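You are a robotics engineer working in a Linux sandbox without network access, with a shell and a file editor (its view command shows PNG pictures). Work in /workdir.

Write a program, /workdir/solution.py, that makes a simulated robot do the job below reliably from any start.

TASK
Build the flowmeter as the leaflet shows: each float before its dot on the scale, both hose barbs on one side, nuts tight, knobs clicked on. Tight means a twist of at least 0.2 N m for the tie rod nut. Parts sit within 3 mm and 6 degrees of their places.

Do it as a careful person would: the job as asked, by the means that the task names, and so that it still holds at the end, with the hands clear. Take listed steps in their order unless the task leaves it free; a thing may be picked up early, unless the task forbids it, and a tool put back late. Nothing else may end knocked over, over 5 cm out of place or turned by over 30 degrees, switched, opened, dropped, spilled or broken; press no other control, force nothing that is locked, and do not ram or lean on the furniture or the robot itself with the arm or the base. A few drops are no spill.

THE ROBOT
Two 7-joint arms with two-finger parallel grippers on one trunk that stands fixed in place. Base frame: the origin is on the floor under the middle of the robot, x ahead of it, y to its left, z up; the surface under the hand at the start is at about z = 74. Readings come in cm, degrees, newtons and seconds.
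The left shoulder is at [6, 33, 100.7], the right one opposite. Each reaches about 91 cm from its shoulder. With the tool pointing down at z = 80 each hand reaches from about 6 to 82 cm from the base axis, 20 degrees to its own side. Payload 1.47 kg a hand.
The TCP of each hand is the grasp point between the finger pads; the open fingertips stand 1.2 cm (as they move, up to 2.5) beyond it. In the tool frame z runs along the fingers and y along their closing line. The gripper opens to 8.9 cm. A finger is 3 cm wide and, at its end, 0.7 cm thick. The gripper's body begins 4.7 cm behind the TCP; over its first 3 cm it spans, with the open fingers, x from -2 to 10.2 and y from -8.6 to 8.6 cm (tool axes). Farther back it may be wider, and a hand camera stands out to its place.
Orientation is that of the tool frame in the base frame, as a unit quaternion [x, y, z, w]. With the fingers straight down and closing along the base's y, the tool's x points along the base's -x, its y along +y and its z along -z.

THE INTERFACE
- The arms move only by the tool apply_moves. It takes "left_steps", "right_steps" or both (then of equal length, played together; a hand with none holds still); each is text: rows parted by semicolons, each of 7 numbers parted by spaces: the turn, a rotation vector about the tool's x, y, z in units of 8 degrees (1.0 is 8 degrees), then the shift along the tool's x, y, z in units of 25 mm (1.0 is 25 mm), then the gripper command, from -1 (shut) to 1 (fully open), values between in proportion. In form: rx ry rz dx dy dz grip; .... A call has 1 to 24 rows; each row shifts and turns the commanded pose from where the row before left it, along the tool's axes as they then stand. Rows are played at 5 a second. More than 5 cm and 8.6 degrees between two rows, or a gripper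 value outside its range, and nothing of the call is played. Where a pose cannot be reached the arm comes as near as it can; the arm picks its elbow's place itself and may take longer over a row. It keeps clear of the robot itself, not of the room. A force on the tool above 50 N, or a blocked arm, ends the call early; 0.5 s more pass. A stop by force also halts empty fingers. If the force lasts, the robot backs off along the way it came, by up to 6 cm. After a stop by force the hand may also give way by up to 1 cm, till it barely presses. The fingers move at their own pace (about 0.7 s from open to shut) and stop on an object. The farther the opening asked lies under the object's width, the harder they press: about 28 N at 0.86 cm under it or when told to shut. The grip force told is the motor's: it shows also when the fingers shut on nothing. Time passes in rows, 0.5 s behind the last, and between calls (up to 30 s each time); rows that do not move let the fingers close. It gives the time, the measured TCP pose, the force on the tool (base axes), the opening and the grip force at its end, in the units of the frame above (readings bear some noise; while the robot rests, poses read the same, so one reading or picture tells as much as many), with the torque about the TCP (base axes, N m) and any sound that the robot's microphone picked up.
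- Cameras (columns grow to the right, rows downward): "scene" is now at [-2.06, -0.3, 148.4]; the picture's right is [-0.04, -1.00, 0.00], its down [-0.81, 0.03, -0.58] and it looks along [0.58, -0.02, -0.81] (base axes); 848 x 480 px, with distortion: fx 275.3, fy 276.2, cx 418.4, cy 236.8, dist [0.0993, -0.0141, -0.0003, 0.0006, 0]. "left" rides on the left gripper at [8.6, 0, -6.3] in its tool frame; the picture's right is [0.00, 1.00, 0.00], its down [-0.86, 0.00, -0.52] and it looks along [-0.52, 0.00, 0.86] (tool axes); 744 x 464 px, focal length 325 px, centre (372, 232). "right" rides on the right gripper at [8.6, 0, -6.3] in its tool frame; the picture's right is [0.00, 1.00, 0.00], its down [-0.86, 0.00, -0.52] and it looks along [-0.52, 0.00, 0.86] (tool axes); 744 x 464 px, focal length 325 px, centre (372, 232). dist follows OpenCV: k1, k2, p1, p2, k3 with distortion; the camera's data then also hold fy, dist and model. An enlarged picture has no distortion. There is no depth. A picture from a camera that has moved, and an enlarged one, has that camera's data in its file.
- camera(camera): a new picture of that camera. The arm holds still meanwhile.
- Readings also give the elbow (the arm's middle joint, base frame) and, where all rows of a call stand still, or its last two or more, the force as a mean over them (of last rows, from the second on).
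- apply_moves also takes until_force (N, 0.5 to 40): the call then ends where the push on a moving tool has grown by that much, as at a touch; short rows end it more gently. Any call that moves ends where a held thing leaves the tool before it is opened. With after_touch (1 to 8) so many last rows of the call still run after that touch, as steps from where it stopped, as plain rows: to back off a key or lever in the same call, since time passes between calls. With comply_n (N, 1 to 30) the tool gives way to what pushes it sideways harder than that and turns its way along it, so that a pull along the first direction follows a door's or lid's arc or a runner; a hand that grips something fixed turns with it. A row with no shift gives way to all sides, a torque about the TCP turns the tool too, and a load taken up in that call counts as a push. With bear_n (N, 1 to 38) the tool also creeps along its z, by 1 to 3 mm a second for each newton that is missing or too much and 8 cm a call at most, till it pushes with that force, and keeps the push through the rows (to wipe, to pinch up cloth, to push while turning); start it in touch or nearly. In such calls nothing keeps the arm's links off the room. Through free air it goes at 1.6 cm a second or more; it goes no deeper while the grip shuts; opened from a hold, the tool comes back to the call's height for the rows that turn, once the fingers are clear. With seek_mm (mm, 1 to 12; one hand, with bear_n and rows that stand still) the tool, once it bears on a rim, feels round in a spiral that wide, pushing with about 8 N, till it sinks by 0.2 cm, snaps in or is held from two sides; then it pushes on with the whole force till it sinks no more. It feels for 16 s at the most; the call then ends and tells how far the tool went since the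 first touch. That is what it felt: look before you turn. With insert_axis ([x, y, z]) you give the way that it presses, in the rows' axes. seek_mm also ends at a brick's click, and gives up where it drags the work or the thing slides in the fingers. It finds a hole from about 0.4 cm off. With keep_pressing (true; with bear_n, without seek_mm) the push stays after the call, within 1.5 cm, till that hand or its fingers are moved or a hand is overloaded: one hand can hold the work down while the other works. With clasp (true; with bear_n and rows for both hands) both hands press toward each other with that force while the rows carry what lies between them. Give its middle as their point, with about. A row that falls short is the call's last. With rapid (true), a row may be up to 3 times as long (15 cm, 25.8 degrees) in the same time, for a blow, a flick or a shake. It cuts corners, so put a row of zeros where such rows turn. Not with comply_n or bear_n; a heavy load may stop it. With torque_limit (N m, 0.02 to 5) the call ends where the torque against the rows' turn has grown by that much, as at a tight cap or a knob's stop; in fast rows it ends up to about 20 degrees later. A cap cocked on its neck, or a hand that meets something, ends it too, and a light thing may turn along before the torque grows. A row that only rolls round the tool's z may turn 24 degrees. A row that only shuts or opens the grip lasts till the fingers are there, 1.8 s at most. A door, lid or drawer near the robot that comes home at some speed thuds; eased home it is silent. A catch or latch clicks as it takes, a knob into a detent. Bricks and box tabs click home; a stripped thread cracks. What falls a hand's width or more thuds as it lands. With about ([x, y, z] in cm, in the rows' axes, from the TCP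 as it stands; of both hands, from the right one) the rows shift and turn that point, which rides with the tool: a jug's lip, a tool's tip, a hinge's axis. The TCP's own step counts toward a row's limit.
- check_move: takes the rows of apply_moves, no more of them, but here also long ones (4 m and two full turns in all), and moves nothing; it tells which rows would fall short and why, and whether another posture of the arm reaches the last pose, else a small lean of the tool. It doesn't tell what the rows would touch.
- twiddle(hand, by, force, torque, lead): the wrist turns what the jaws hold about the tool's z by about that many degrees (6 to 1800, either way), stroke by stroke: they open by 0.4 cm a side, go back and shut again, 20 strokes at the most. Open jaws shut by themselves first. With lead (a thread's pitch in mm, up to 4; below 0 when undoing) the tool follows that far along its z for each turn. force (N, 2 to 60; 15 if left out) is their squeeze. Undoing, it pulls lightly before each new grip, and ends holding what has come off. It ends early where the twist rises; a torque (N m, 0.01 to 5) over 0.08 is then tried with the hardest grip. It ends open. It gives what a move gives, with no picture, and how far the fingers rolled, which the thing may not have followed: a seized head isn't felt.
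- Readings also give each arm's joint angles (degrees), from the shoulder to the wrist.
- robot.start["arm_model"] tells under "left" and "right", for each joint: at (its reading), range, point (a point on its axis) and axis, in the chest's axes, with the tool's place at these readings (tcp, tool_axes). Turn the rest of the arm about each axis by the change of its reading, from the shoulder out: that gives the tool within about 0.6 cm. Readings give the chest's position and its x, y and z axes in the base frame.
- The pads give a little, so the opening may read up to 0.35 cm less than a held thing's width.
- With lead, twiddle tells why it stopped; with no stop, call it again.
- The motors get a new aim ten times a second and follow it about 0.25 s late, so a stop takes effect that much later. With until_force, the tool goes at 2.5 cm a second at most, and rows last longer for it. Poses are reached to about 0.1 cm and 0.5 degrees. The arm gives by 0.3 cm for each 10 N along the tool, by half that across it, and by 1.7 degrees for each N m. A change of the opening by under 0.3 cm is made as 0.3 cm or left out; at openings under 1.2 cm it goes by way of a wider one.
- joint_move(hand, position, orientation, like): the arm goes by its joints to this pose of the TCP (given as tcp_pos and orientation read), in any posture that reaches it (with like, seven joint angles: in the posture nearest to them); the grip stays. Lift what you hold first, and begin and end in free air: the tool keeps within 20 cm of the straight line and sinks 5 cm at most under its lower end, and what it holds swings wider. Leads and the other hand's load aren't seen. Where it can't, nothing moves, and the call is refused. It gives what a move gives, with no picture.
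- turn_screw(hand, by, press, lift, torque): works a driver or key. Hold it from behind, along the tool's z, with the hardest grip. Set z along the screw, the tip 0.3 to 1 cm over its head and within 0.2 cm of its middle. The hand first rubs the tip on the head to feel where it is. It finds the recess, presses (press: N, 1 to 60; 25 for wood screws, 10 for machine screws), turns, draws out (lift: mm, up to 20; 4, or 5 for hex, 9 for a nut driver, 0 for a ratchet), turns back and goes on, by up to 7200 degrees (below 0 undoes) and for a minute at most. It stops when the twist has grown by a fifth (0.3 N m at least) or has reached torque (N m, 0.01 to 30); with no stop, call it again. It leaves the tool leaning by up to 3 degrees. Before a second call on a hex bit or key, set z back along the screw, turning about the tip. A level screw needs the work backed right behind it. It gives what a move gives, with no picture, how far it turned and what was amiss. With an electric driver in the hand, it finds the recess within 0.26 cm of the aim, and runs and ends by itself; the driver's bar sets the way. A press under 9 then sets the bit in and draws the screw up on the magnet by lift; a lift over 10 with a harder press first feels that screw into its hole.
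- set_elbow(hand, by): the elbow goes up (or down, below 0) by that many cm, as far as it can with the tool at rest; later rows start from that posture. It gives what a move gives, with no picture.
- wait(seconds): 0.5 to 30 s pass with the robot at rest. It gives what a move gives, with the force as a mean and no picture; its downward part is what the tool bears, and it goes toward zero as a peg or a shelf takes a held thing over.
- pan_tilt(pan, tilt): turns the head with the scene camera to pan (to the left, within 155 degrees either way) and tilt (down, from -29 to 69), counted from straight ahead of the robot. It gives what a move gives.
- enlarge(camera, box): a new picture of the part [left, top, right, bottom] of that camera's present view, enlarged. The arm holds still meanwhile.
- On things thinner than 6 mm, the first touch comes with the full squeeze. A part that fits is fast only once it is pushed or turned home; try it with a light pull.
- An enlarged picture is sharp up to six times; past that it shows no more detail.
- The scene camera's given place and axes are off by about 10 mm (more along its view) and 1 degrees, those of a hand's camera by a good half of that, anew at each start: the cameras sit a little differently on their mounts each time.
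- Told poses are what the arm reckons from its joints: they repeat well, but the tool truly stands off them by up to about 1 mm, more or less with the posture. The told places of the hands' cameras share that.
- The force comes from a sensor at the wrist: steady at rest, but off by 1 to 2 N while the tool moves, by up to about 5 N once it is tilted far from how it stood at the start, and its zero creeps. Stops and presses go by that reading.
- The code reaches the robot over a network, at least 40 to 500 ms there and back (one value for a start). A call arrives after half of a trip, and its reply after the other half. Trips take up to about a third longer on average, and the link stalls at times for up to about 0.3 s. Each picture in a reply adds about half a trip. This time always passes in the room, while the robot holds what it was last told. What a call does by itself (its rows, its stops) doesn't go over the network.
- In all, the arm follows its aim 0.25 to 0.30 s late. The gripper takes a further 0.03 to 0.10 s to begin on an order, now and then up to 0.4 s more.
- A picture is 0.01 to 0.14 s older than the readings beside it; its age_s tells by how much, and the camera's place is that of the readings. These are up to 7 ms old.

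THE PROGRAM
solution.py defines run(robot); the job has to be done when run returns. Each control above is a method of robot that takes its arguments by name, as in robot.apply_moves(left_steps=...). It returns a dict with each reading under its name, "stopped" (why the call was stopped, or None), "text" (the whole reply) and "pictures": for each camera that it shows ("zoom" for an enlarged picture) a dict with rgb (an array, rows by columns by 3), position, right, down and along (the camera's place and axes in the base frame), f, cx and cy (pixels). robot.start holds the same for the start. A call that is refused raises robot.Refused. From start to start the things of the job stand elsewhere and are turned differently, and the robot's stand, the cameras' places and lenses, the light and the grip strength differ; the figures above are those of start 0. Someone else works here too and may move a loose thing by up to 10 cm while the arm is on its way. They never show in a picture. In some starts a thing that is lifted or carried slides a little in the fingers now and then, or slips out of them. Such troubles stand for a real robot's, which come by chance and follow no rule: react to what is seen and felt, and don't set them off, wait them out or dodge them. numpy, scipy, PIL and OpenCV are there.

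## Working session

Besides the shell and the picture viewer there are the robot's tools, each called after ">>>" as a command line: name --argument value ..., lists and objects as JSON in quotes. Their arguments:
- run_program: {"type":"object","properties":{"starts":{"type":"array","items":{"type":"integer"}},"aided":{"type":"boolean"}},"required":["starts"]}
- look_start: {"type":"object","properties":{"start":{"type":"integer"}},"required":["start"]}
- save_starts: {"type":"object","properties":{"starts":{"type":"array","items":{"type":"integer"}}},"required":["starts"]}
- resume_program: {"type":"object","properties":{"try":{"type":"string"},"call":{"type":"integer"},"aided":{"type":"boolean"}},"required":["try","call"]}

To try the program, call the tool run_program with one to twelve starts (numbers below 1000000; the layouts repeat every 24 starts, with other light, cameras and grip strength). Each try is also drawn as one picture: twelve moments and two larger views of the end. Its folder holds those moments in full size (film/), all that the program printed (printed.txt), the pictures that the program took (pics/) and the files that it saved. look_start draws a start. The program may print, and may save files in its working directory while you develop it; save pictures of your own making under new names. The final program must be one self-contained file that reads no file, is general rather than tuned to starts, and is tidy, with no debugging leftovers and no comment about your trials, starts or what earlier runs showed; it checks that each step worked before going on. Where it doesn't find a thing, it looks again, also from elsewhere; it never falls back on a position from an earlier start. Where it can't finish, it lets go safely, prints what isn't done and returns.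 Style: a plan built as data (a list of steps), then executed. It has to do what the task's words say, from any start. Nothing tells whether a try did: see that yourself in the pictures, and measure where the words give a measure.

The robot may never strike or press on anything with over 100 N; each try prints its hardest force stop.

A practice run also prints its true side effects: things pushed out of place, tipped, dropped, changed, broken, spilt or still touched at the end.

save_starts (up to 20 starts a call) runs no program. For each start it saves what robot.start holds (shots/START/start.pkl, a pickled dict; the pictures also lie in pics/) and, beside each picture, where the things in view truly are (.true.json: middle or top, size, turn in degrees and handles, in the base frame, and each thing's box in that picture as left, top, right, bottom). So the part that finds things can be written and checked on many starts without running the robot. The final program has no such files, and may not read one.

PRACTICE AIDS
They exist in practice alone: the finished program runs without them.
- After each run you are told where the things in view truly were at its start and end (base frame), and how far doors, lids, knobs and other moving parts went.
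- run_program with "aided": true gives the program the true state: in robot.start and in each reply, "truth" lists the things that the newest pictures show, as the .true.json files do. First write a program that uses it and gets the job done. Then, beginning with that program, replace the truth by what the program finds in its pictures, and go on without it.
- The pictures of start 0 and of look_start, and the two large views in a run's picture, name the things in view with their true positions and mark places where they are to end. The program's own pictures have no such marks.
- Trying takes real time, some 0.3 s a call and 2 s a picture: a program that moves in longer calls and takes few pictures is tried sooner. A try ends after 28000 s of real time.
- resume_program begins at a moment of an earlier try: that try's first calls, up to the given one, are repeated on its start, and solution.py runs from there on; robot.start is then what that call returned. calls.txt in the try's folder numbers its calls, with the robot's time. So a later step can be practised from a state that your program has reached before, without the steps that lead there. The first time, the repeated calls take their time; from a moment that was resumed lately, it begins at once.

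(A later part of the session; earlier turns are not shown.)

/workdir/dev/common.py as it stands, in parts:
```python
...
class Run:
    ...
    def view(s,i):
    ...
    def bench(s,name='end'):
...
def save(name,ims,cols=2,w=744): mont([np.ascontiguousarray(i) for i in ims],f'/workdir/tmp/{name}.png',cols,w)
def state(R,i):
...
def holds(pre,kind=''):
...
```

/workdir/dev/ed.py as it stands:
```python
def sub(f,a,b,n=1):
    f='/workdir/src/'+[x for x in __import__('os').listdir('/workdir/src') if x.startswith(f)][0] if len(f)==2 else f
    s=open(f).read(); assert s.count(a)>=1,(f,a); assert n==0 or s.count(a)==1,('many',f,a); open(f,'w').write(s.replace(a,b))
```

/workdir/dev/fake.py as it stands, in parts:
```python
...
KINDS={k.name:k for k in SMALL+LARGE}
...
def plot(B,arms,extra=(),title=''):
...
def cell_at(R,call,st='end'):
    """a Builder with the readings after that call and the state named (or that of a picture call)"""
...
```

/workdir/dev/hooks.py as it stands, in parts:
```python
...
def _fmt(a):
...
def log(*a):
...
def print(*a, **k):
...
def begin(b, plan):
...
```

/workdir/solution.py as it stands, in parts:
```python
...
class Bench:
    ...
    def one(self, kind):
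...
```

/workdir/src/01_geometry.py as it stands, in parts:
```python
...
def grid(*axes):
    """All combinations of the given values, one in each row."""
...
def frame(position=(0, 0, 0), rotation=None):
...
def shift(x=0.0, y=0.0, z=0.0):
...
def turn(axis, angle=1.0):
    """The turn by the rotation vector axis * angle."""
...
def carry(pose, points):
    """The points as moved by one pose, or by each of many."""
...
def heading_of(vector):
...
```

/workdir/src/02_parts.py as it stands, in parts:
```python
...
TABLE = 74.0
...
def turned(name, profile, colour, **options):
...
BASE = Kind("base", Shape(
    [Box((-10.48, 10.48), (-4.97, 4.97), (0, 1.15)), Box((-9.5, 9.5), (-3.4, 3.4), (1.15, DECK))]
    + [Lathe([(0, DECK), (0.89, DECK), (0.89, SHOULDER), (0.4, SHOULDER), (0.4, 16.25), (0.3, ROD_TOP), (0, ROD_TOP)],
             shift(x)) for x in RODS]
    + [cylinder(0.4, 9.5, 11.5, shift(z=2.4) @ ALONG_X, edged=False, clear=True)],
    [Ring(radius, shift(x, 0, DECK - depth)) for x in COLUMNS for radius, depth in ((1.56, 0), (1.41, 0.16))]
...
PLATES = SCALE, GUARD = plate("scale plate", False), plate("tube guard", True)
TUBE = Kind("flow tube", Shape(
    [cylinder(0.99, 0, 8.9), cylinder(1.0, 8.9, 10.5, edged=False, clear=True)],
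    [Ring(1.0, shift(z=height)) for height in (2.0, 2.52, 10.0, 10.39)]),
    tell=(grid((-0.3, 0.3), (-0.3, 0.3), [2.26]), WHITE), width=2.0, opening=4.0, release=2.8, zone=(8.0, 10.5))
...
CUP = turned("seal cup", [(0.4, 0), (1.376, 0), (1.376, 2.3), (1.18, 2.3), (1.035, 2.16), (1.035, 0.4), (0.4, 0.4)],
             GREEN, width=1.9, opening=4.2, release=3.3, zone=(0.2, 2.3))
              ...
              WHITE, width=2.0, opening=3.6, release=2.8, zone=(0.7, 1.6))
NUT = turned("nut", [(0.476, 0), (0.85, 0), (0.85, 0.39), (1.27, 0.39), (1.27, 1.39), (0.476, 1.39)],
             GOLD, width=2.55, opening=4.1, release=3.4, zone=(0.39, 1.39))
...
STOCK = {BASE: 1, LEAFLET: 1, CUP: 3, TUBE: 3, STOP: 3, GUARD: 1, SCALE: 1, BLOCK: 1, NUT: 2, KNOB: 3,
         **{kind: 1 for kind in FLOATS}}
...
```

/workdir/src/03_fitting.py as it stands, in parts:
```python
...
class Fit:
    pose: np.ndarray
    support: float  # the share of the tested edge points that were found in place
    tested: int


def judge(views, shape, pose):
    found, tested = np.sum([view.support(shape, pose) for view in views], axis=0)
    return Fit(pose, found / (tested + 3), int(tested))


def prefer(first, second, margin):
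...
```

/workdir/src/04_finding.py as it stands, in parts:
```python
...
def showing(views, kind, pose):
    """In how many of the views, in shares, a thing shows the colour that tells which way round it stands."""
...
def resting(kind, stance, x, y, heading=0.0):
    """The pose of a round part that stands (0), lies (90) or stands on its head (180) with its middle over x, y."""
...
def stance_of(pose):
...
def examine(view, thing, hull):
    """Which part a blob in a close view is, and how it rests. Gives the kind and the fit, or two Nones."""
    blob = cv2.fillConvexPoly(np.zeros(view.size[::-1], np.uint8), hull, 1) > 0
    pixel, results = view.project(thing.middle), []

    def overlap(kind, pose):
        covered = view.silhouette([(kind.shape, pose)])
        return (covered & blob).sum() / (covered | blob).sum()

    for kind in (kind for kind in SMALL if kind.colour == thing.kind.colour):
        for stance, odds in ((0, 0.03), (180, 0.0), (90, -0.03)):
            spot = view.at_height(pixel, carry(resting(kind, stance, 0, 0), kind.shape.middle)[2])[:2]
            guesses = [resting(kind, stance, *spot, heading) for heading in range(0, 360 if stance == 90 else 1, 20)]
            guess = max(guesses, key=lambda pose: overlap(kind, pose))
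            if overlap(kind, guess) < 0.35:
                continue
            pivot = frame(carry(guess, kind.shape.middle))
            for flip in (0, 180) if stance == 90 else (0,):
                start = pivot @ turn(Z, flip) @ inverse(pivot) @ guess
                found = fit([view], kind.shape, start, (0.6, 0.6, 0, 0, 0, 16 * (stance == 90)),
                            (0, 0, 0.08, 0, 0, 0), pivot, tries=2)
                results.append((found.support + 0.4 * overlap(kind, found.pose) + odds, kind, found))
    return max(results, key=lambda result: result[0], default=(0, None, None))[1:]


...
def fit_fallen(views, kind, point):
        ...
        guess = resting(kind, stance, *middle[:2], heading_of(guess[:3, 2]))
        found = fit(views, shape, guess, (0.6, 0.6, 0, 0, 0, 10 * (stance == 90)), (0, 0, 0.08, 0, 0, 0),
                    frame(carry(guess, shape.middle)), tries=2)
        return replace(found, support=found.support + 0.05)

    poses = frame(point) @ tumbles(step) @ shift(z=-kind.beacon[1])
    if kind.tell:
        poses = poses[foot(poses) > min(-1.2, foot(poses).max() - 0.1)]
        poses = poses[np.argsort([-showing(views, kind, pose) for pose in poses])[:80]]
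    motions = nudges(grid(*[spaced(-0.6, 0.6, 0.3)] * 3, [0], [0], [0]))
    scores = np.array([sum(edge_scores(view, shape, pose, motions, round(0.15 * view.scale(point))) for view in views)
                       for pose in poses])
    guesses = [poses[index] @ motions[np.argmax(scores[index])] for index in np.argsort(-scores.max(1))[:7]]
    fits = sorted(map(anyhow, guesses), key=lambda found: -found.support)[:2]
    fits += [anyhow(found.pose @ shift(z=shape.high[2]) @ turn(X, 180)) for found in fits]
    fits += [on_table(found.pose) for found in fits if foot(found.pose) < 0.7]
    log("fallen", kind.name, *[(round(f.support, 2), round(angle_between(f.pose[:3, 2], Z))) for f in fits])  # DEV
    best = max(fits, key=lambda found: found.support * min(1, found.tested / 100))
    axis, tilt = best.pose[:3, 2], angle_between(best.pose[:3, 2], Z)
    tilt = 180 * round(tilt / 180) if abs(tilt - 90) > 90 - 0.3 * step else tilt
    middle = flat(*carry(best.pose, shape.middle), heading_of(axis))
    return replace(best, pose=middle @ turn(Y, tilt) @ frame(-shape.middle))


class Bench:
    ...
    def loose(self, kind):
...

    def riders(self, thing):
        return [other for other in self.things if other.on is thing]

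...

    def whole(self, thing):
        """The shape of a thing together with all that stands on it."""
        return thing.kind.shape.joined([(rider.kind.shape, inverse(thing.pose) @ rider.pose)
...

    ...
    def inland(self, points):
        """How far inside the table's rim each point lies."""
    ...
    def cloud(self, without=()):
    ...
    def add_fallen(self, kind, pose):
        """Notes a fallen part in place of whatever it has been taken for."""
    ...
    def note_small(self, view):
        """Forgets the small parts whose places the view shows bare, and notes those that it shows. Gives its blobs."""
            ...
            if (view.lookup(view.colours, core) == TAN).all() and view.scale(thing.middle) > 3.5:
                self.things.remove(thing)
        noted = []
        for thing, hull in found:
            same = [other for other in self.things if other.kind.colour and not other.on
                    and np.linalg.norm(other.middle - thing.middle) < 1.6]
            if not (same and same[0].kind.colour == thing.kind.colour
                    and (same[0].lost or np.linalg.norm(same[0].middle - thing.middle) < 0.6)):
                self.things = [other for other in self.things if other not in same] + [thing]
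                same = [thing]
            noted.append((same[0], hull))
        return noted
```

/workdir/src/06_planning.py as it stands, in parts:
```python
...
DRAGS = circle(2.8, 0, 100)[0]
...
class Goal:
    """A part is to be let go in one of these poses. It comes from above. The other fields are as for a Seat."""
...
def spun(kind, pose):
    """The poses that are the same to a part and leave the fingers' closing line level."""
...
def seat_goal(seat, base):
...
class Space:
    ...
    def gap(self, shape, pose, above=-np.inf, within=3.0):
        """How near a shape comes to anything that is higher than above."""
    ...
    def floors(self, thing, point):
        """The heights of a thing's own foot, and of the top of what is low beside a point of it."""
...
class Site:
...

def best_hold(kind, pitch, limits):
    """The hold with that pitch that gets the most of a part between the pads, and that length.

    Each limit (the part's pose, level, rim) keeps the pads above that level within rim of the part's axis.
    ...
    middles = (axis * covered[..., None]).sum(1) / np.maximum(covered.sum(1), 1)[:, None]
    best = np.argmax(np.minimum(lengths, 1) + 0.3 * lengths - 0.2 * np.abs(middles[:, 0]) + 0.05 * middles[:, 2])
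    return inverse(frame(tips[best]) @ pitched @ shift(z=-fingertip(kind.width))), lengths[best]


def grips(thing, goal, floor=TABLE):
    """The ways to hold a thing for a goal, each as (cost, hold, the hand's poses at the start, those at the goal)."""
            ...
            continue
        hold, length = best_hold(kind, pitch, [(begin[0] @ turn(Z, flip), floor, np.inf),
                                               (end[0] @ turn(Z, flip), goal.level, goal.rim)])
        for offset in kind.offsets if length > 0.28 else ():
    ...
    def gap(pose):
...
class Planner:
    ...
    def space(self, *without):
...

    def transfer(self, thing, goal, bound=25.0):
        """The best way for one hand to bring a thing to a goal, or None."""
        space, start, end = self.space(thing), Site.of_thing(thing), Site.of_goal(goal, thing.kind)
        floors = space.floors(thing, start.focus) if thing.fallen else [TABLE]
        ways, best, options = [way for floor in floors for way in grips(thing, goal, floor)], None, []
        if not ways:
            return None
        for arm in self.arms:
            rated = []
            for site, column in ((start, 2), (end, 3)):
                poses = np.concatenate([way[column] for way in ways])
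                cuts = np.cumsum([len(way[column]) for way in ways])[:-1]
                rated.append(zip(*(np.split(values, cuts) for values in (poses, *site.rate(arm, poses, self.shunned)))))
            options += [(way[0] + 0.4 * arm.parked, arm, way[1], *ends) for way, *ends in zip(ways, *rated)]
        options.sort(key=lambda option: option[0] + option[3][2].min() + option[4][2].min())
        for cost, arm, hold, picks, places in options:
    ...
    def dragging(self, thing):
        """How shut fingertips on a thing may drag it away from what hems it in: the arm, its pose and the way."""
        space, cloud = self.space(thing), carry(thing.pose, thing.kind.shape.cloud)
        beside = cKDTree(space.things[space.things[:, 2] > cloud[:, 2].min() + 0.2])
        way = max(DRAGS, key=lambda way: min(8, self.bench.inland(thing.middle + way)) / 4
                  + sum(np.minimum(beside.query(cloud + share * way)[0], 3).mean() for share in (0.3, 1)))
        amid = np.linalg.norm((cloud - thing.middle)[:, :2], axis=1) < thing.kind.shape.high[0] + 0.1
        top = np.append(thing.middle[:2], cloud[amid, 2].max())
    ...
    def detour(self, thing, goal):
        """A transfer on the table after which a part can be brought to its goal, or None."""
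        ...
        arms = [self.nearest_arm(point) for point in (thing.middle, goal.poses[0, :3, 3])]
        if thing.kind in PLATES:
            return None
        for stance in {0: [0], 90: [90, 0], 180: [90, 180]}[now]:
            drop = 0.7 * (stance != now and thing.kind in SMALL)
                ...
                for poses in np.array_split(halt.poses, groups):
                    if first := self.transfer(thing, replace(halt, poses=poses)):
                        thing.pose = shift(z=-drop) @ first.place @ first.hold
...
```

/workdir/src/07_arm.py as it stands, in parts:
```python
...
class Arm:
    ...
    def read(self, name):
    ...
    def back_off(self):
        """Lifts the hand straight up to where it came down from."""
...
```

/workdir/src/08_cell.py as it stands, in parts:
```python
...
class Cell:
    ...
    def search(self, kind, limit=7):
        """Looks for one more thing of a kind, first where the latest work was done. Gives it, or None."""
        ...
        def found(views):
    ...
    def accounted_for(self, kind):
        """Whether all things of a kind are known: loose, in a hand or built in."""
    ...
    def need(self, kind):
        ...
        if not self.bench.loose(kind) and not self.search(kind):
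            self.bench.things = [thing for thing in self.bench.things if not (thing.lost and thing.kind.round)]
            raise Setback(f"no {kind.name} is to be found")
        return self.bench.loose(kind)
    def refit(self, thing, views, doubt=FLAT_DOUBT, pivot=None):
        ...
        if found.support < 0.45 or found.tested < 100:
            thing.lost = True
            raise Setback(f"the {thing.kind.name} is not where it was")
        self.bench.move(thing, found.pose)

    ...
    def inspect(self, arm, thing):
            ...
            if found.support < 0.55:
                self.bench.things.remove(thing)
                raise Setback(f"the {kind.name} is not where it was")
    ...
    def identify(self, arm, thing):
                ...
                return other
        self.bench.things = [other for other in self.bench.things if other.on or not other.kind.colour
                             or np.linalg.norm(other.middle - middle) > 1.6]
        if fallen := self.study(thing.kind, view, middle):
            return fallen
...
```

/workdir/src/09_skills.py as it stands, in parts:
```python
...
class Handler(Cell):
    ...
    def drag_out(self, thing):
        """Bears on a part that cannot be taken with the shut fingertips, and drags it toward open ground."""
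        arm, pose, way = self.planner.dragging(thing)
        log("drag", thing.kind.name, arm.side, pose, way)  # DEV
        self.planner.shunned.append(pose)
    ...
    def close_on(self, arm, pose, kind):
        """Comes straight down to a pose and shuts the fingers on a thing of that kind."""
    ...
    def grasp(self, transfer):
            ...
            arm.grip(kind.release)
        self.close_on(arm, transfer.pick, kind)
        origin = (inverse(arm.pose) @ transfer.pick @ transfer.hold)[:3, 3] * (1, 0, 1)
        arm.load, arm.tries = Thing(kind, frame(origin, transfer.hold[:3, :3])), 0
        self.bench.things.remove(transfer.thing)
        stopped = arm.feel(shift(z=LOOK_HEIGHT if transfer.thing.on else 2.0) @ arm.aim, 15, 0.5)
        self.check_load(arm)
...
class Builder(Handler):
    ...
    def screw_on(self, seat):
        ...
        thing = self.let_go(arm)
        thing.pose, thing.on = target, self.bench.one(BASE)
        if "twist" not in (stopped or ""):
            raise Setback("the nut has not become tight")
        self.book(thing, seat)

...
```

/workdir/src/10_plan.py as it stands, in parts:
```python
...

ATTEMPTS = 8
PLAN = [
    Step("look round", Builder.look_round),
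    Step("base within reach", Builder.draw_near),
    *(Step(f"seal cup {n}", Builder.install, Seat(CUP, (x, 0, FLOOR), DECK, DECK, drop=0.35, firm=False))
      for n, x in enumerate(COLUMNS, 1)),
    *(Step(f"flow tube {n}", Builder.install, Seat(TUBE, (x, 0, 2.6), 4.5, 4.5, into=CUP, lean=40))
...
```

View /workdir/tmp/a.png

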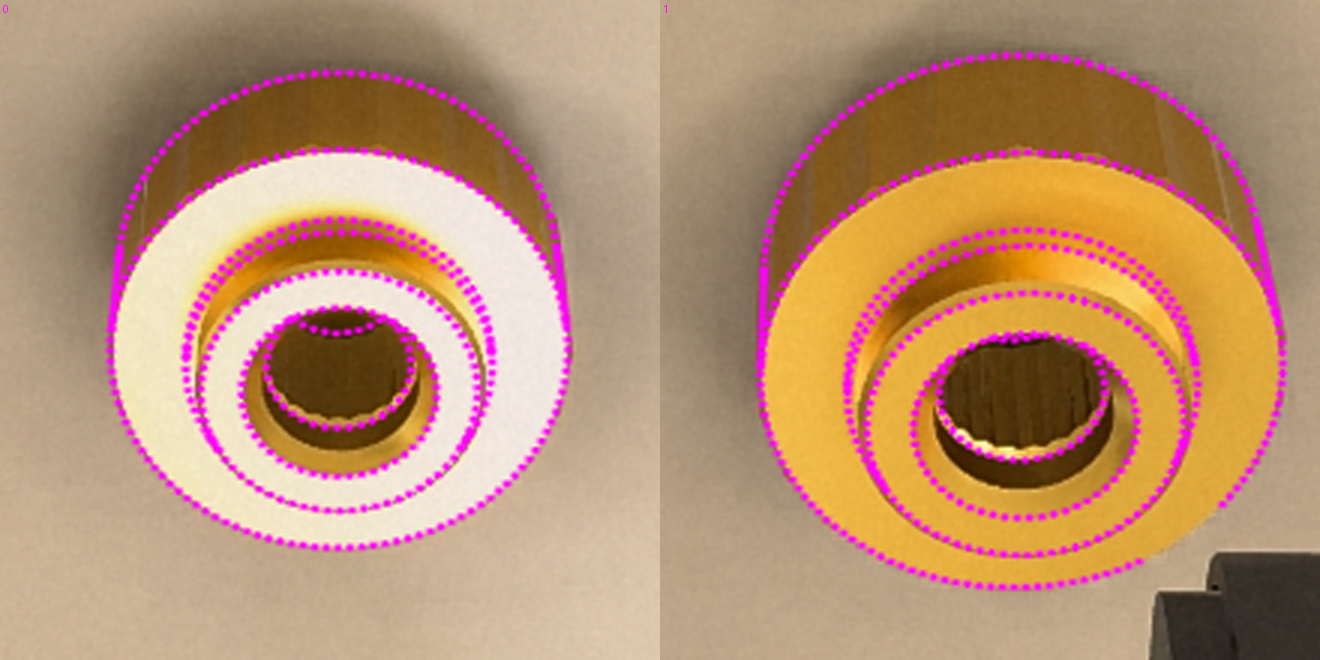

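```bash
cd /workdir; cat > tmp/e.py <<'EOF'
exec(open('/workdir/dev/ed.py').read())
sub('02','''NUT = turned("nut", [(0.476, 0), (0.85, 0), (0.85, 0.39), (1.27, 0.39), (1.27, 1.39), (0.476, 1.39)],''',
'''NUT = turned("nut", [(0.53, 0), (0.76, 0), (0.82, 0.39), (1.27, 0.39), (1.27, 1.39), (0.476, 1.39), (0.42, 0.1)],''')
sub('03','''    tested: int

''','''    tested: int

    @property
    def merit(self):
        """The support, weighted so that of two good fits the one that explains more edges wins."""
        return self.support * (self.tested / 200) ** 0.2

''')
sub('04','''    best = max(fits, key=lambda found: found.support * min(1, found.tested / 100))''','''    best = max(fits, key=lambda found: found.merit)''')
sub('04','''results.append((found.support + 0.4''','''results.append((found.merit + 0.4''')
sub('04','''        poses = poses[np.argsort([-showing(views, kind, pose) for pose in poses])[:80]]
''','''        band = np.array([[showing(views, kind, pose @ shift(z=z)) for z in (-1.3, 0, 1.3)] for pose in poses])
        poses = poses[np.argsort(band @ (0.5, -1, 0.5))[:120]]
''')
EOF
python tmp/e.py; cat > dev/t7.py <<'EOF'
exec(open('/workdir/dev/fake.py').read())
import re
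for d in sorted(glob.glob('/workdir/runs/'+sys.argv[1]+'*')):
    R=Run(os.path.basename(d))
    for m in re.finditer(r'\[(\d+) \d+s\] examine (.*?) sup (\S+)/\d+ \[(.*?)\] rot \[(.*?)\](.*)',open(d+'/log.txt').read()):
        c=int(m[1]); kind=KINDS[m[2]]
        if sys.argv[2:] and not re.search(sys.argv[2],kind.name): continue
        old=frame(np.array(m[4].split(),float))@turn(np.array(m[5].split(),float)); mid=carry(old,kind.shape.middle)
        v=R.view(c); b=state(R,c).bench
        seen=[(o,h) for o,h in b.note_small(v) if o.kind.colour==kind.colour and np.linalg.norm(o.middle-mid)<2]
        if not seen: print(d[-11:],c,kind.name,'not seen'); continue
        k,f=examine(v,*seen[0]); same=k is kind and stance_of(f.pose)==stance_of(old)
        print(d[-11:],c,kind.name,m[3],stance_of(old),'->',k.name,'%.2f'%f.support,stance_of(f.pose),'' if same else 'CHANGED '+m[6][:150],flush=True)
EOF
(python dev/t6.py 017 1337 399 218 380 499 565 237 372 441 103 729| cut -c1-200) & python dev/t7.py 017 > tmp/t7.txt; wait; grep -c . tmp/t7.txt; grep -v " 0 -> .* 0 $" tmp/t7.txt
```

```text
017_start11 218 flow tube NEW 0.83/367 [49.48  9.62 75.05] 90 4s OLD 0.78/367 [49.46  9.63 75.05] 89 TRUTH [([49.4, 9.7, 75.0], 90), ([53.6, 3.6, 81.9], 0), ([54.1, 12.2, 80.5], 0)]
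017_start11 237 flow tube NEW 0.77/235 [49.76 10.99 75.  ] 90 4s OLD 0.57/302 [45.94  8.4  80.7 ] 160 TRUTH [([49.7, 11.1, 75.0], 90), ([53.6, 3.6, 81.9], 0), ([55.7, 17.4, 75.6], 96)]
017_start13 103 seal cup NEW 0.52/467 [ 66.42 -27.27  83.1 ] 76 3s OLD 0.53/369 [ 66.37 -27.51  83.31] 105 TRUTH [([56.5, -4.8, 77.3], 0), ([66.8, -24.7, 76.7], 41), ([34.8, -31.0, 75.1], 0)]
017_start13 372 flow tube NEW 0.43/280 [64.08  4.7  75.01] 90 4s OLD 0.39/428 [67.84  8.73 79.89] 171 TRUTH [([55.2, 29.7, 80.7], 0), ([63.7, 7.2, 75.0], 90), ([54.1, 16.7, 80.7], 0)]
017_start13 380 flow tube NEW 0.95/414 [63.56  7.12 74.98] 90 4s OLD 0.90/413 [63.56  7.12 74.99] 90 TRUTH [([55.2, 29.7, 80.7], 0), ([63.7, 7.2, 75.0], 90), ([54.1, 16.7, 80.7], 0)]
017_start13 441 flow tube NEW 0.48/375 [67.38  8.48 79.26] 0 3s OLD 0.39/375 [71.05  9.17 77.97] 124 TRUTH [([61.9, 16.2, 75.0], 90), ([63.7, 7.2, 75.0], 90), ([56.6, -4.7, 81.8], 0)]
017_start13 499 flow tube NEW 0.92/350 [64.09  5.88 74.98] 90 3s OLD 0.88/350 [64.09  5.88 74.99] 90 TRUTH [([61.9, 16.2, 75.0], 90), ([64.2, 6.0, 75.0], 90), ([56.6, -4.7, 81.8], 0)]
017_start13 565 flow tube NEW 0.91/326 [61.83 16.21 74.97] 90 3s OLD 0.66/304 [61.46 16.03 74.03] 110 TRUTH [([61.9, 16.3, 75.0], 90), ([52.7, -5.1, 81.8], 0), ([56.6, -4.7, 81.9], 0)]
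017_start13 1337 nut NEW 1.00/719 [ 48.56 -28.13  74.79] 180 4s OLD 0.90/423 [ 48.56 -28.14  74.38] 0 
017_start19 399 flow tube NEW 0.72/234 [43.75 -0.95 78.21] 87 4s OLD 0.68/227 [43.71 -0.68 78.76] 82 TRUTH [([48.6, -7.8, 81.8], 0), ([48.4, -4.0, 81.9], 0), ([43.8, -0.9, 78.4], 97)]
017_start19 729 nut NEW 0.55/517 [ 73.89 -18.13  78.25] 104 4s OLD 0.56/489 [ 73.9  -18.34  78.2 ] 104 
45
017_start13 64 seal cup 0.98 180 -> seal cup 0.98 180 
017_start13 73 seal cup 0.98 180 -> seal cup 0.98 180 
017_start13 76 seal cup 0.97 180 -> seal cup 0.97 180 
017_start13 578 blue float 0.87 180 -> blue float 0.87 180 
017_start13 584 blue float 0.88 180 -> blue float 0.88 180 
017_start13 602 blue float 0.91 90 -> blue float 0.91 90 
017_start13 622 blue float 0.85 90 -> blue float 0.85 90 
017_start19 329 float stop 0.85 180 -> float stop 0.85 180 
017_start19 332 float stop 0.88 180 -> float stop 0.88 180 
017_start19 339 float stop 0.74 180 -> float stop 0.74 180 
017_start19 431 float stop 0.87 180 -> float stop 0.87 180 
017_start19 433 float stop 0.83 180 -> float stop 0.83 180 
```

```bash
cd /workdir; cat > tmp/e.py <<'EOF'
exec(open('/workdir/dev/ed.py').read())
sub('09','''        for arm in self.arms:
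            if arm.load and not arm.holds(arm.load.kind):
                arm.load, self.watch = None, arm.pose[:3, 3]
            arm.back_off()
        for kind in STOCK:
            if not self.accounted_for(kind):
                self.search(kind)
''','''        slipped = None
        for arm in self.arms:
            if arm.load and not arm.holds(arm.load.kind):
                slipped, arm.load, self.watch = arm.load.kind, None, arm.pose[:3, 3]
            arm.back_off()
        for kind in STOCK:
            if kind is slipped or not self.accounted_for(kind):
                self.search(kind)
''')
sub('09','''        self.close_on(arm, transfer.pick, kind)
        origin =''','''        if kind.colour or transfer.thing.fallen:
            self.bench.forget(transfer.thing)
        self.close_on(arm, transfer.pick, kind)
        origin =''')
sub('09','''        self.bench.things.remove(transfer.thing)
''','''        self.bench.forget(transfer.thing)
''')
sub('04','''    def riders(self, thing):''','''    def forget(self, *things):
        self.things = [thing for thing in self.things if thing not in things]

    def riders(self, thing):''')
sub('09','''        arm, pose, way = self.planner.dragging(thing)
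''','''        thing.lost = True
        arm, pose, way = self.planner.dragging(thing)
''')
sub('09','''        thing.pose, thing.on = target, self.bench.one(BASE)
        if "twist" not in (stopped or ""):
''','''        if "twist" not in (stopped or ""):
            self.bench.forget(thing)
''')
sub('09','self.bench.things.remove(thing)','self.bench.forget(thing)',0)
sub('08','self.bench.things.remove(thing)','self.bench.forget(thing)',0)
sub('04','self.things.remove(thing)','self.forget(thing)',0)
sub('08','''            self.bench.things = [thing for thing in self.bench.things if not (thing.lost and thing.kind.round)]
''','''            self.bench.forget(*(thing for thing in self.bench.things if thing.lost and thing.kind.round))
''')
sub('08','''        self.bench.things = [other for other in self.bench.things if other.on or not other.kind.colour
                             or np.linalg.norm(other.middle - middle) > 1.6]
''','''        self.bench.forget(*self.bench.small_at(middle))
''')
sub('04','''            same = [other for other in self.things if other.kind.colour and not other.on
                    and np.linalg.norm(other.middle - thing.middle) < 1.6]
''','''            same = self.small_at(thing.middle)
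''')
sub('04','''                self.things = [other for other in self.things if other not in same] + [thing]
''','''                self.forget(*same)
                self.things.append(thing)
''')
sub('04','''    def whole(self, thing):''','''    def small_at(self, point):
        return [thing for thing in self.things if thing.kind.colour and not thing.on
                and np.linalg.norm(thing.middle - point) < 1.6]

    def whole(self, thing):''')
sub('10','ATTEMPTS = 8','ATTEMPTS = 12')
EOF
python tmp/e.py; sed -n '/== seal cup 1/,/== seal cup 3/p' runs/017_start19/log.txt | cut -c1-200 | head -90
```

```text
== seal cup 1  call 13  t 27 cpu 8
   [15 35s] examine seal cup sup 0.96/274 [ 39.5  -41.83  74.08] rot [0. 0. 0.] TRUTH [([58.8, -6.9, 75.1], 0), ([29.3, -21.8, 75.1], 0), ([39.5, -41.8, 75.1], 0)]
   [15 35s] plan right seal cup cost 5.4 lean 23/23 pick [ 39.23 -41.67  78.26] hdg -30/-73 hold [1.89 0.   3.74] to [48.22  0.08 80.73]
   [18 41s] grip seal cup 1.87 27.4 [1.  0.5 3. ]
   [19 42s] route 99 [np.float64(6.3), np.float64(19.7), np.float64(10.1)]
!! [20 44s] DROP seal cup share 0.72 at [46.51 -1.54 12.59] in base [-2.55 -1.85 12.59]
!! [22 50s] seal cup 1: the held thing left the tool
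   [29 62s] crossing 0.9395548049278533 [41.55 -3.24 75.25]
   [30 62s] fallen seal cup (np.float64(0.85), 180) (np.float64(0.46), 1) (np.float64(0.33), 37) (np.float64(0.3), 33) (np.float64(0.29), 31) (np.float64(0.29), 34) (np.float64(0.29), 34) (np.float64(
   [30 62s] study seal cup sup 0.85/585 [41.68 -3.34 75.25] 180 TRUTH [([58.8, -6.9, 75.1], 0), ([29.3, -21.8, 75.1], 0), ([41.7, -3.4, 75.1], 180)]
   [30 62s] drag seal cup left [41.68 -2.44 78.84] rot [-109.6  142.8    0. ] [0.  2.8 0. ]
!! [37 114s] seal cup 1: there is no way to move the seal cup
   [49 140s] crossing 0.9057806940794556 [41.59 -3.18 75.45]
   [50 140s] fallen seal cup (np.float64(0.92), 180) (np.float64(0.5), 72) (np.float64(0.44), 0) (np.float64(0.36), 7) (np.float64(0.33), 9) (np.float64(0.3), 15) (np.float64(0.27), 33) (np.float64(0.
   [50 140s] study seal cup sup 0.92/549 [41.78 -3.24 75.26] 180 TRUTH [([58.8, -6.9, 75.1], 0), ([29.3, -21.8, 75.1], 0), ([41.7, -3.3, 75.1], 180)]
   [50 140s] drag seal cup left [41.78 -2.34 78.85] rot [-109.6  142.8    0. ] [0.  2.8 0. ]
!! [56 192s] seal cup 1: there is no way to move the seal cup
   [69 218s] crossing 0.9063343815454015 [41.94 -3.11 75.45]
   [70 218s] fallen seal cup (np.float64(0.98), 180) (np.float64(0.48), 0) (np.float64(0.41), 3) (np.float64(0.35), 8) (np.float64(0.34), 8) (np.float64(0.34), 30) (np.float64(0.33), 20) (np.float64(0
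   [70 218s] study seal cup sup 0.98/495 [41.75 -3.11 75.19] 180 
   [70 218s] drag seal cup right [41.75 -2.21 78.78] rot [142.8 109.6  -0. ] [0.  2.8 0. ]
!! [73 259s] seal cup 1: there is no way to move the seal cup
   [83 281s] crossing 0.8868967731516884 [41.65 -3.02 75.45]
   [84 281s] fallen seal cup (np.float64(0.38), 21) (np.float64(0.36), 46) (np.float64(0.36), 19) (np.float64(0.34), 14) (np.float64(0.33), 3) (np.float64(0.32), 27) (np.float64(0.3), 24) (np.float64(
   [84 281s] study seal cup sup 0.85/499 [41.71 -3.11 75.25] 180 
   [84 281s] drag seal cup right [41.71 -2.21 78.84] rot [142.8 109.6  -0. ] [0.  2.8 0. ]
!! [87 321s] seal cup 1: there is no way to move the seal cup
!! [87 321s] FAILED seal cup 1
== seal cup 2  call 90  t 330 cpu 174
   [94 341s] examine seal cup sup 0.98/318 [ 29.28 -22.98  73.98] rot [0. 0. 0.] TRUTH [([58.8, -6.9, 75.1], 0), ([29.3, -23.3, 75.2], 1), ([41.7, -3.1, 75.1], 180)]
   [94 341s] plan left seal cup cost 0.8 lean 0/0 pick [ 29.28 -22.98  77.75] hdg -60/-58 hold [0.   0.   3.77] to [48.46 -4.01 80.32]
   [97 347s] grip seal cup 0.0 17.0 [ 0.  -0.4  0.3]
!! [98 349s] seal cup 2: the fingers did not close on the seal cup
!! [107 372s] seal cup 2: the seal cup is not where it was
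   [109 377s] examine seal cup sup 0.94/296 [58.8  -6.93 73.97] rot [0. 0. 0.] TRUTH [([58.8, -6.9, 75.1], 0), ([29.4, -28.9, 75.1], 0), ([41.7, -3.1, 75.1], 180)]
   [109 377s] plan right seal cup cost 0.8 lean 0/0 pick [58.8  -6.93 77.74] hdg 30/62 hold [0.   0.   3.77] to [48.46 -4.01 80.32]
   [112 383s] grip seal cup 1.84 28.3 [-0.4  0.3  2. ]
   [113 384s] route 99 [np.float64(5.8), np.float64(9.7), np.float64(9.7)]
   [116 387s] hold seal cup sup 0.96/605 [-0.04  0.03  0.07] rot [0.8 0.2 0. ]
   [116 387s] hold seal cup sup 0.96/604 [-0.04  0.03  0.07] rot [0.8 0.2 0. ]
   [116 387s] refit base sup 0.97/1781 [0.04 0.02 0.05] rot [0.2 0.3 0.1]
   [121 397s]   felt [ 0.   -0.06 -0.03] [0.  0.1 0. ]
   [124 400s] verify seal cup sup 0.95/299 [ 0.06  0.02 -0.04] rot [-0.1  0.   0. ]
== seal cup 3  call 124  t 400 cpu 182
```

```bash
cd /workdir; cat > tmp/a.py <<'EOF'
exec(open('/workdir/dev/fake.py').read())
ims=[]
for pre,c in (('017_start19',30),('017_start11',218),('017_start13',476)):
    R=Run(pre); nxt=[i for i in R.files if i>c][0]
    ims+=[R.view(c-1).picture.rgb]
    b=cell_at(R,c,c); im=plot(b.bench,b.arms); ims+=[cv2.resize(im[40:300,100:500],None,fx=2,fy=2)]
save('a',ims,2,700)
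EOF
python tmp/a.py; grep -n "drag\|no way\|FAILED" runs/017_start1[13]/log.txt runs/017_start20/log.txt| cut -c1-170
```

```text
runs/017_start11/log.txt:94:   [218 529s] drag flow tube right [49.46 10.53 78.49] rot [166.3  68.9  -0. ] [0.  2.8 0. ]
runs/017_start11/log.txt:95:!! [225 570s] flow tube 2: there is no way to move the flow tube
runs/017_start11/log.txt:102:!! [237 600s] FAILED flow tube 2
runs/017_start11/log.txt:109:!! [237 600s] FAILED flow tube 3
runs/017_start11/log.txt:116:!! [237 600s] FAILED float 1
runs/017_start11/log.txt:123:!! [237 600s] FAILED float stop 1
runs/017_start11/log.txt:130:!! [237 600s] FAILED tube guard
runs/017_start11/log.txt:137:!! [237 600s] FAILED scale plate
runs/017_start11/log.txt:144:!! [237 600s] FAILED valve block
runs/017_start11/log.txt:151:!! [237 600s] FAILED nut 1
runs/017_start11/log.txt:158:!! [237 600s] FAILED nut 2
runs/017_start11/log.txt:165:!! [237 600s] FAILED knob 1
runs/017_start11/log.txt:172:!! [237 600s] FAILED knob 2
runs/017_start11/log.txt:179:!! [237 600s] FAILED knob 3
runs/017_start11/log.txt:186:!! [237 600s] FAILED stand back
runs/017_start13/log.txt:54:   [122 262s] drag seal cup right [ 65.59 -27.96  87.37] rot [173.9  46.6  -0. ] [-2.42 -1.4   0.  ]
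runs/017_start13/log.txt:55:!! [124 290s] seal cup 3: there is no way to move the seal cup
runs/017_start13/log.txt:66:!! [347 853s] FAILED seal cup 3
runs/017_start13/log.txt:116:   [476 1135s] drag flow tube left [63.56  7.12 78.42] rot [-142.8  109.6    0. ] [-0.  -2.8  0. ]
runs/017_start13/log.txt:117:!! [481 1180s] flow tube 2: there is no way to move the flow tube
runs/017_start13/log.txt:399:!! [1286 2549s] FAILED scale plate
runs/017_start13/log.txt:449:!! [1380 2727s] FAILED nut 1
runs/017_start13/log.txt:476:!! [1424 2803s] FAILED nut 2
runs/017_start13/log.txt:524:!! [1497 2921s] knob 3: there is no way to get at the knob
runs/017_start13/log.txt:525:!! [1497 2921s] knob 3: there is no way to get at the knob
runs/017_start13/log.txt:526:!! [1497 2921s] knob 3: there is no way to get at the knob
runs/017_start13/log.txt:527:!! [1497 2921s] knob 3: there is no way to get at the knob
runs/017_start13/log.txt:528:!! [1497 2921s] knob 3: there is no way to get at the knob
runs/017_start13/log.txt:529:!! [1497 2921s] FAILED knob 3
runs/017_start20/log.txt:12:!! [9 17s] FAILED look round
runs/017_start20/log.txt:20:!! [9 17s] FAILED seal cup 1
runs/017_start20/log.txt:27:!! [9 17s] FAILED seal cup 2
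runs/017_start20/log.txt:34:!! [9 17s] FAILED seal cup 3
runs/017_start20/log.txt:41:!! [9 17s] FAILED tube guard
runs/017_start20/log.txt:48:!! [9 17s] FAILED scale plate
runs/017_start20/log.txt:55:!! [9 17s] FAILED valve block
runs/017_start20/log.txt:62:!! [9 17s] FAILED nut 1
runs/017_start20/log.txt:69:!! [9 17s] FAILED nut 2
runs/017_start20/log.txt:76:!! [9 17s] FAILED knob 1
runs/017_start20/log.txt:83:!! [9 17s] FAILED knob 2
runs/017_start20/log.txt:90:!! [9 17s] FAILED knob 3
runs/017_start20/log.txt:97:!! [9 17s] FAILED stand back
```

View /workdir/tmp/a.png

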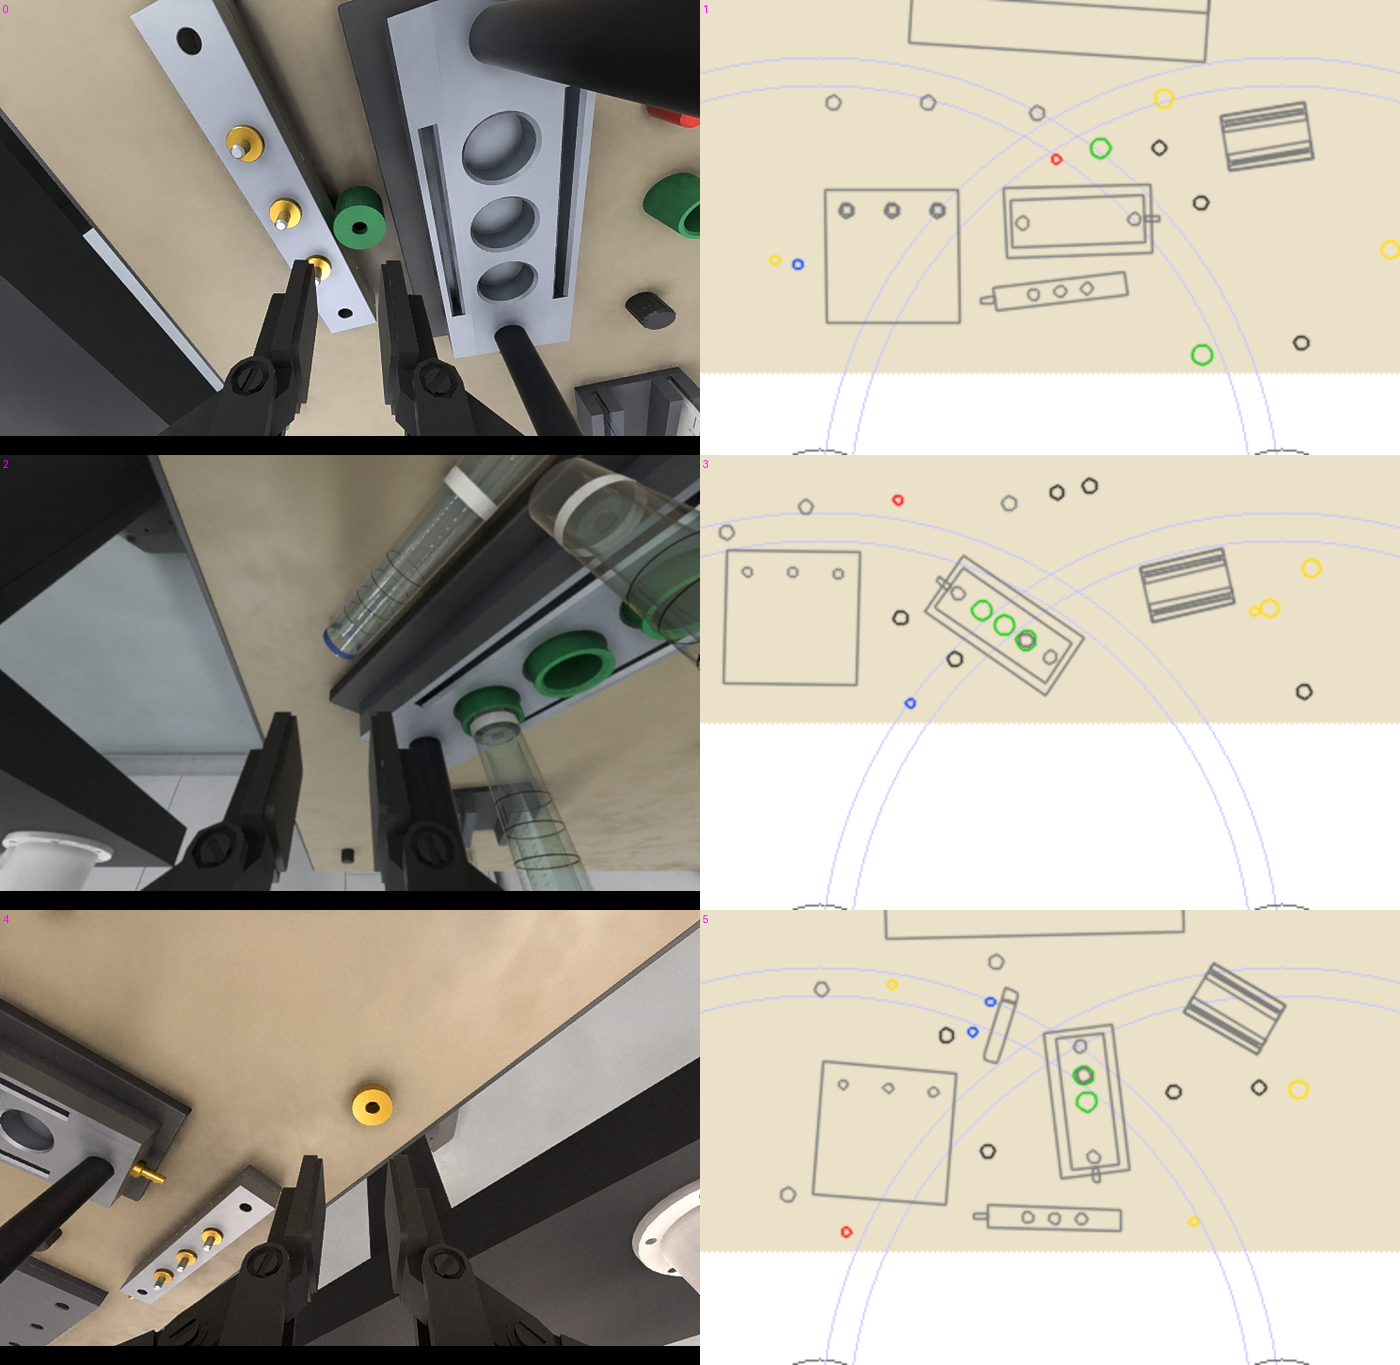

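```bash
cd /workdir; cat > tmp/e.py <<'EOF'
exec(open('/workdir/dev/ed.py').read())
sub('06','''def best_hold(kind, pitch, limits):
    """The hold with that pitch that gets the most of a part between the pads, and that length.
''','''def best_hold(kind, pitch, aside, limits):
    """The hold with that pitch that gets the most of a part between the pads, aside of their middle, and that length.
''')
sub('06','''    best = np.argmax(np.minimum(lengths, 1) + 0.3 * lengths - 0.2 * np.abs(middles[:, 0]) + 0.05 * middles[:, 2])
''','''    astray = (0.2 + abs(aside)) * np.abs(middles[:, 0] - aside)
    best = np.argmax(np.minimum(lengths, 1) + 0.3 * lengths - astray + 0.05 * middles[:, 2] - 2 * (lengths < 0.3))
''')
sub('06','def grips(thing, goal, floor=TABLE):','def grips(thing, goal, floor=TABLE, aside=0):')
sub('06','''        hold, length = best_hold(kind, pitch, [(begin[0] @ turn(Z, flip), floor, np.inf),
                                               (end[0] @ turn(Z, flip), goal.level, goal.rim)])''',
'''        hold, length = best_hold(kind, pitch, aside, [(begin[0] @ turn(Z, flip), floor, np.inf),
                                                      (end[0] @ turn(Z, flip), goal.level, goal.rim)])''')
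sub('06','''    def transfer(self, thing, goal, bound=25.0):''','''    def transfer(self, thing, goal, asides=(0,)):''')
sub('06','''        floors = space.floors(thing, start.focus) if thing.fallen else [TABLE]
        ways, best, options = [way for floor in floors for way in grips(thing, goal, floor)], None, []
''','''        floors = space.floors(thing, start.focus) if thing.fallen or any(asides) else [TABLE]
        ways = [way for floor, aside in grid(floors, asides) for way in grips(thing, goal, floor, aside)]
        best, bound, options = None, 25.0, []
''')
sub('06','''        if thing.kind in PLATES:
            return None
        for stance in''','''        asides = next((asides for asides in ((0,), (-1, 1))
                       if self.transfer(thing, Goal(spun(thing.kind, was)), asides)), None)
        if thing.kind in PLATES or not asides:
            return None
        for stance in''')
sub('06','''                    if first := self.transfer(thing, replace(halt, poses=poses)):''','''                    if first := self.transfer(thing, replace(halt, poses=poses), asides):''')
sub('06','''        beside = cKDTree(space.things[space.things[:, 2] > cloud[:, 2].min() + 0.2])
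        way = max(DRAGS, key=lambda way: min(8, self.bench.inland(thing.middle + way)) / 4
                  + sum(np.minimum(beside.query(cloud + share * way)[0], 3).mean() for share in (0.3, 1)))
''','''        way = max(DRAGS, key=lambda way: min(8, self.bench.inland(thing.middle + way)) / 2 + sum(
            space.gap(thing.kind.shape, frame(share * way) @ thing.pose, cloud[:, 2].min() + 0.2)
            for share in (0.1, 0.2, 0.4, 0.7, 1)))
''')
EOF
python tmp/e.py; cat > tmp/a.py <<'EOF'
exec(open('/workdir/dev/fake.py').read())
for pre,c,kind,step,pose in (('017_start19',30,CUP,2,resting(CUP,180,41.68,-3.34)),('017_start11',218,TUBE,6,None),('017_start13',476,TUBE,6,None)):
    R=Run(pre); b=cell_at(R,c,c)
    if pose is not None: t=b.bench.add_fallen(kind,pose)
    elif c==218:
        nxt=[i for i in R.files if i>c]; 
        t=b.bench.add_fallen(kind,resting(TUBE,90,49.46,9.63,heading_of(np.array([44.9,6.6])-[49.4,9.7])))
    else: t=[x for x in b.bench.loose(kind) if x.fallen][0]
    g=seat_goal(PLAN[step].seat,b.bench.one(BASE).pose); t0=time.time()
    tr=b.planner.transfer(t,g); print(pre,c,'direct',tr and _fmt(tr),'%.0fs'%(time.time()-t0)); t0=time.time()
    tr=b.planner.detour(t,g); print('  detour',tr and _fmt(tr),'%.0fs'%(time.time()-t0))
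    a,p,w=b.planner.dragging(t); print('  drag',a.side,_fmt(p),w)
EOF
python tmp/a.py
```

```text
017_start19 30 direct None 0s
  detour None 5s
  drag right [41.68  -2.44  78.741] rot [127.3 127.3  -0. ] [0.  2.8 0. ]
017_start11 218 direct right flow tube cost 10.2 lean 52/38 pick [45.879  7.163 77.014] hdg 35/131 hold [4.246 0.    8.841] to [54.471  8.218 86.276] 0s
  detour left flow tube cost 2.5 lean 8/8 pick [45.936  7.203 77.178] hdg 35/30 hold [9.163 0.    3.403] to [48.294 53.361 77.178] 3s
  drag right [48.681  9.18  78.431] rot [166.3  68.9  -0. ] [-2.425 -1.4    0.   ]
017_start13 476 direct None 0s
  detour left flow tube cost 3.7 lean 7/8 pick [68.712  5.572 77.154] hdg -17/30 hold [-10.815   0.      0.773] to [52.152  7.186 77.178] 6s
  drag left [63.113  6.338 78.419] rot [155.9  90.   -0. ] [-1.4   -2.425  0.   ]
```

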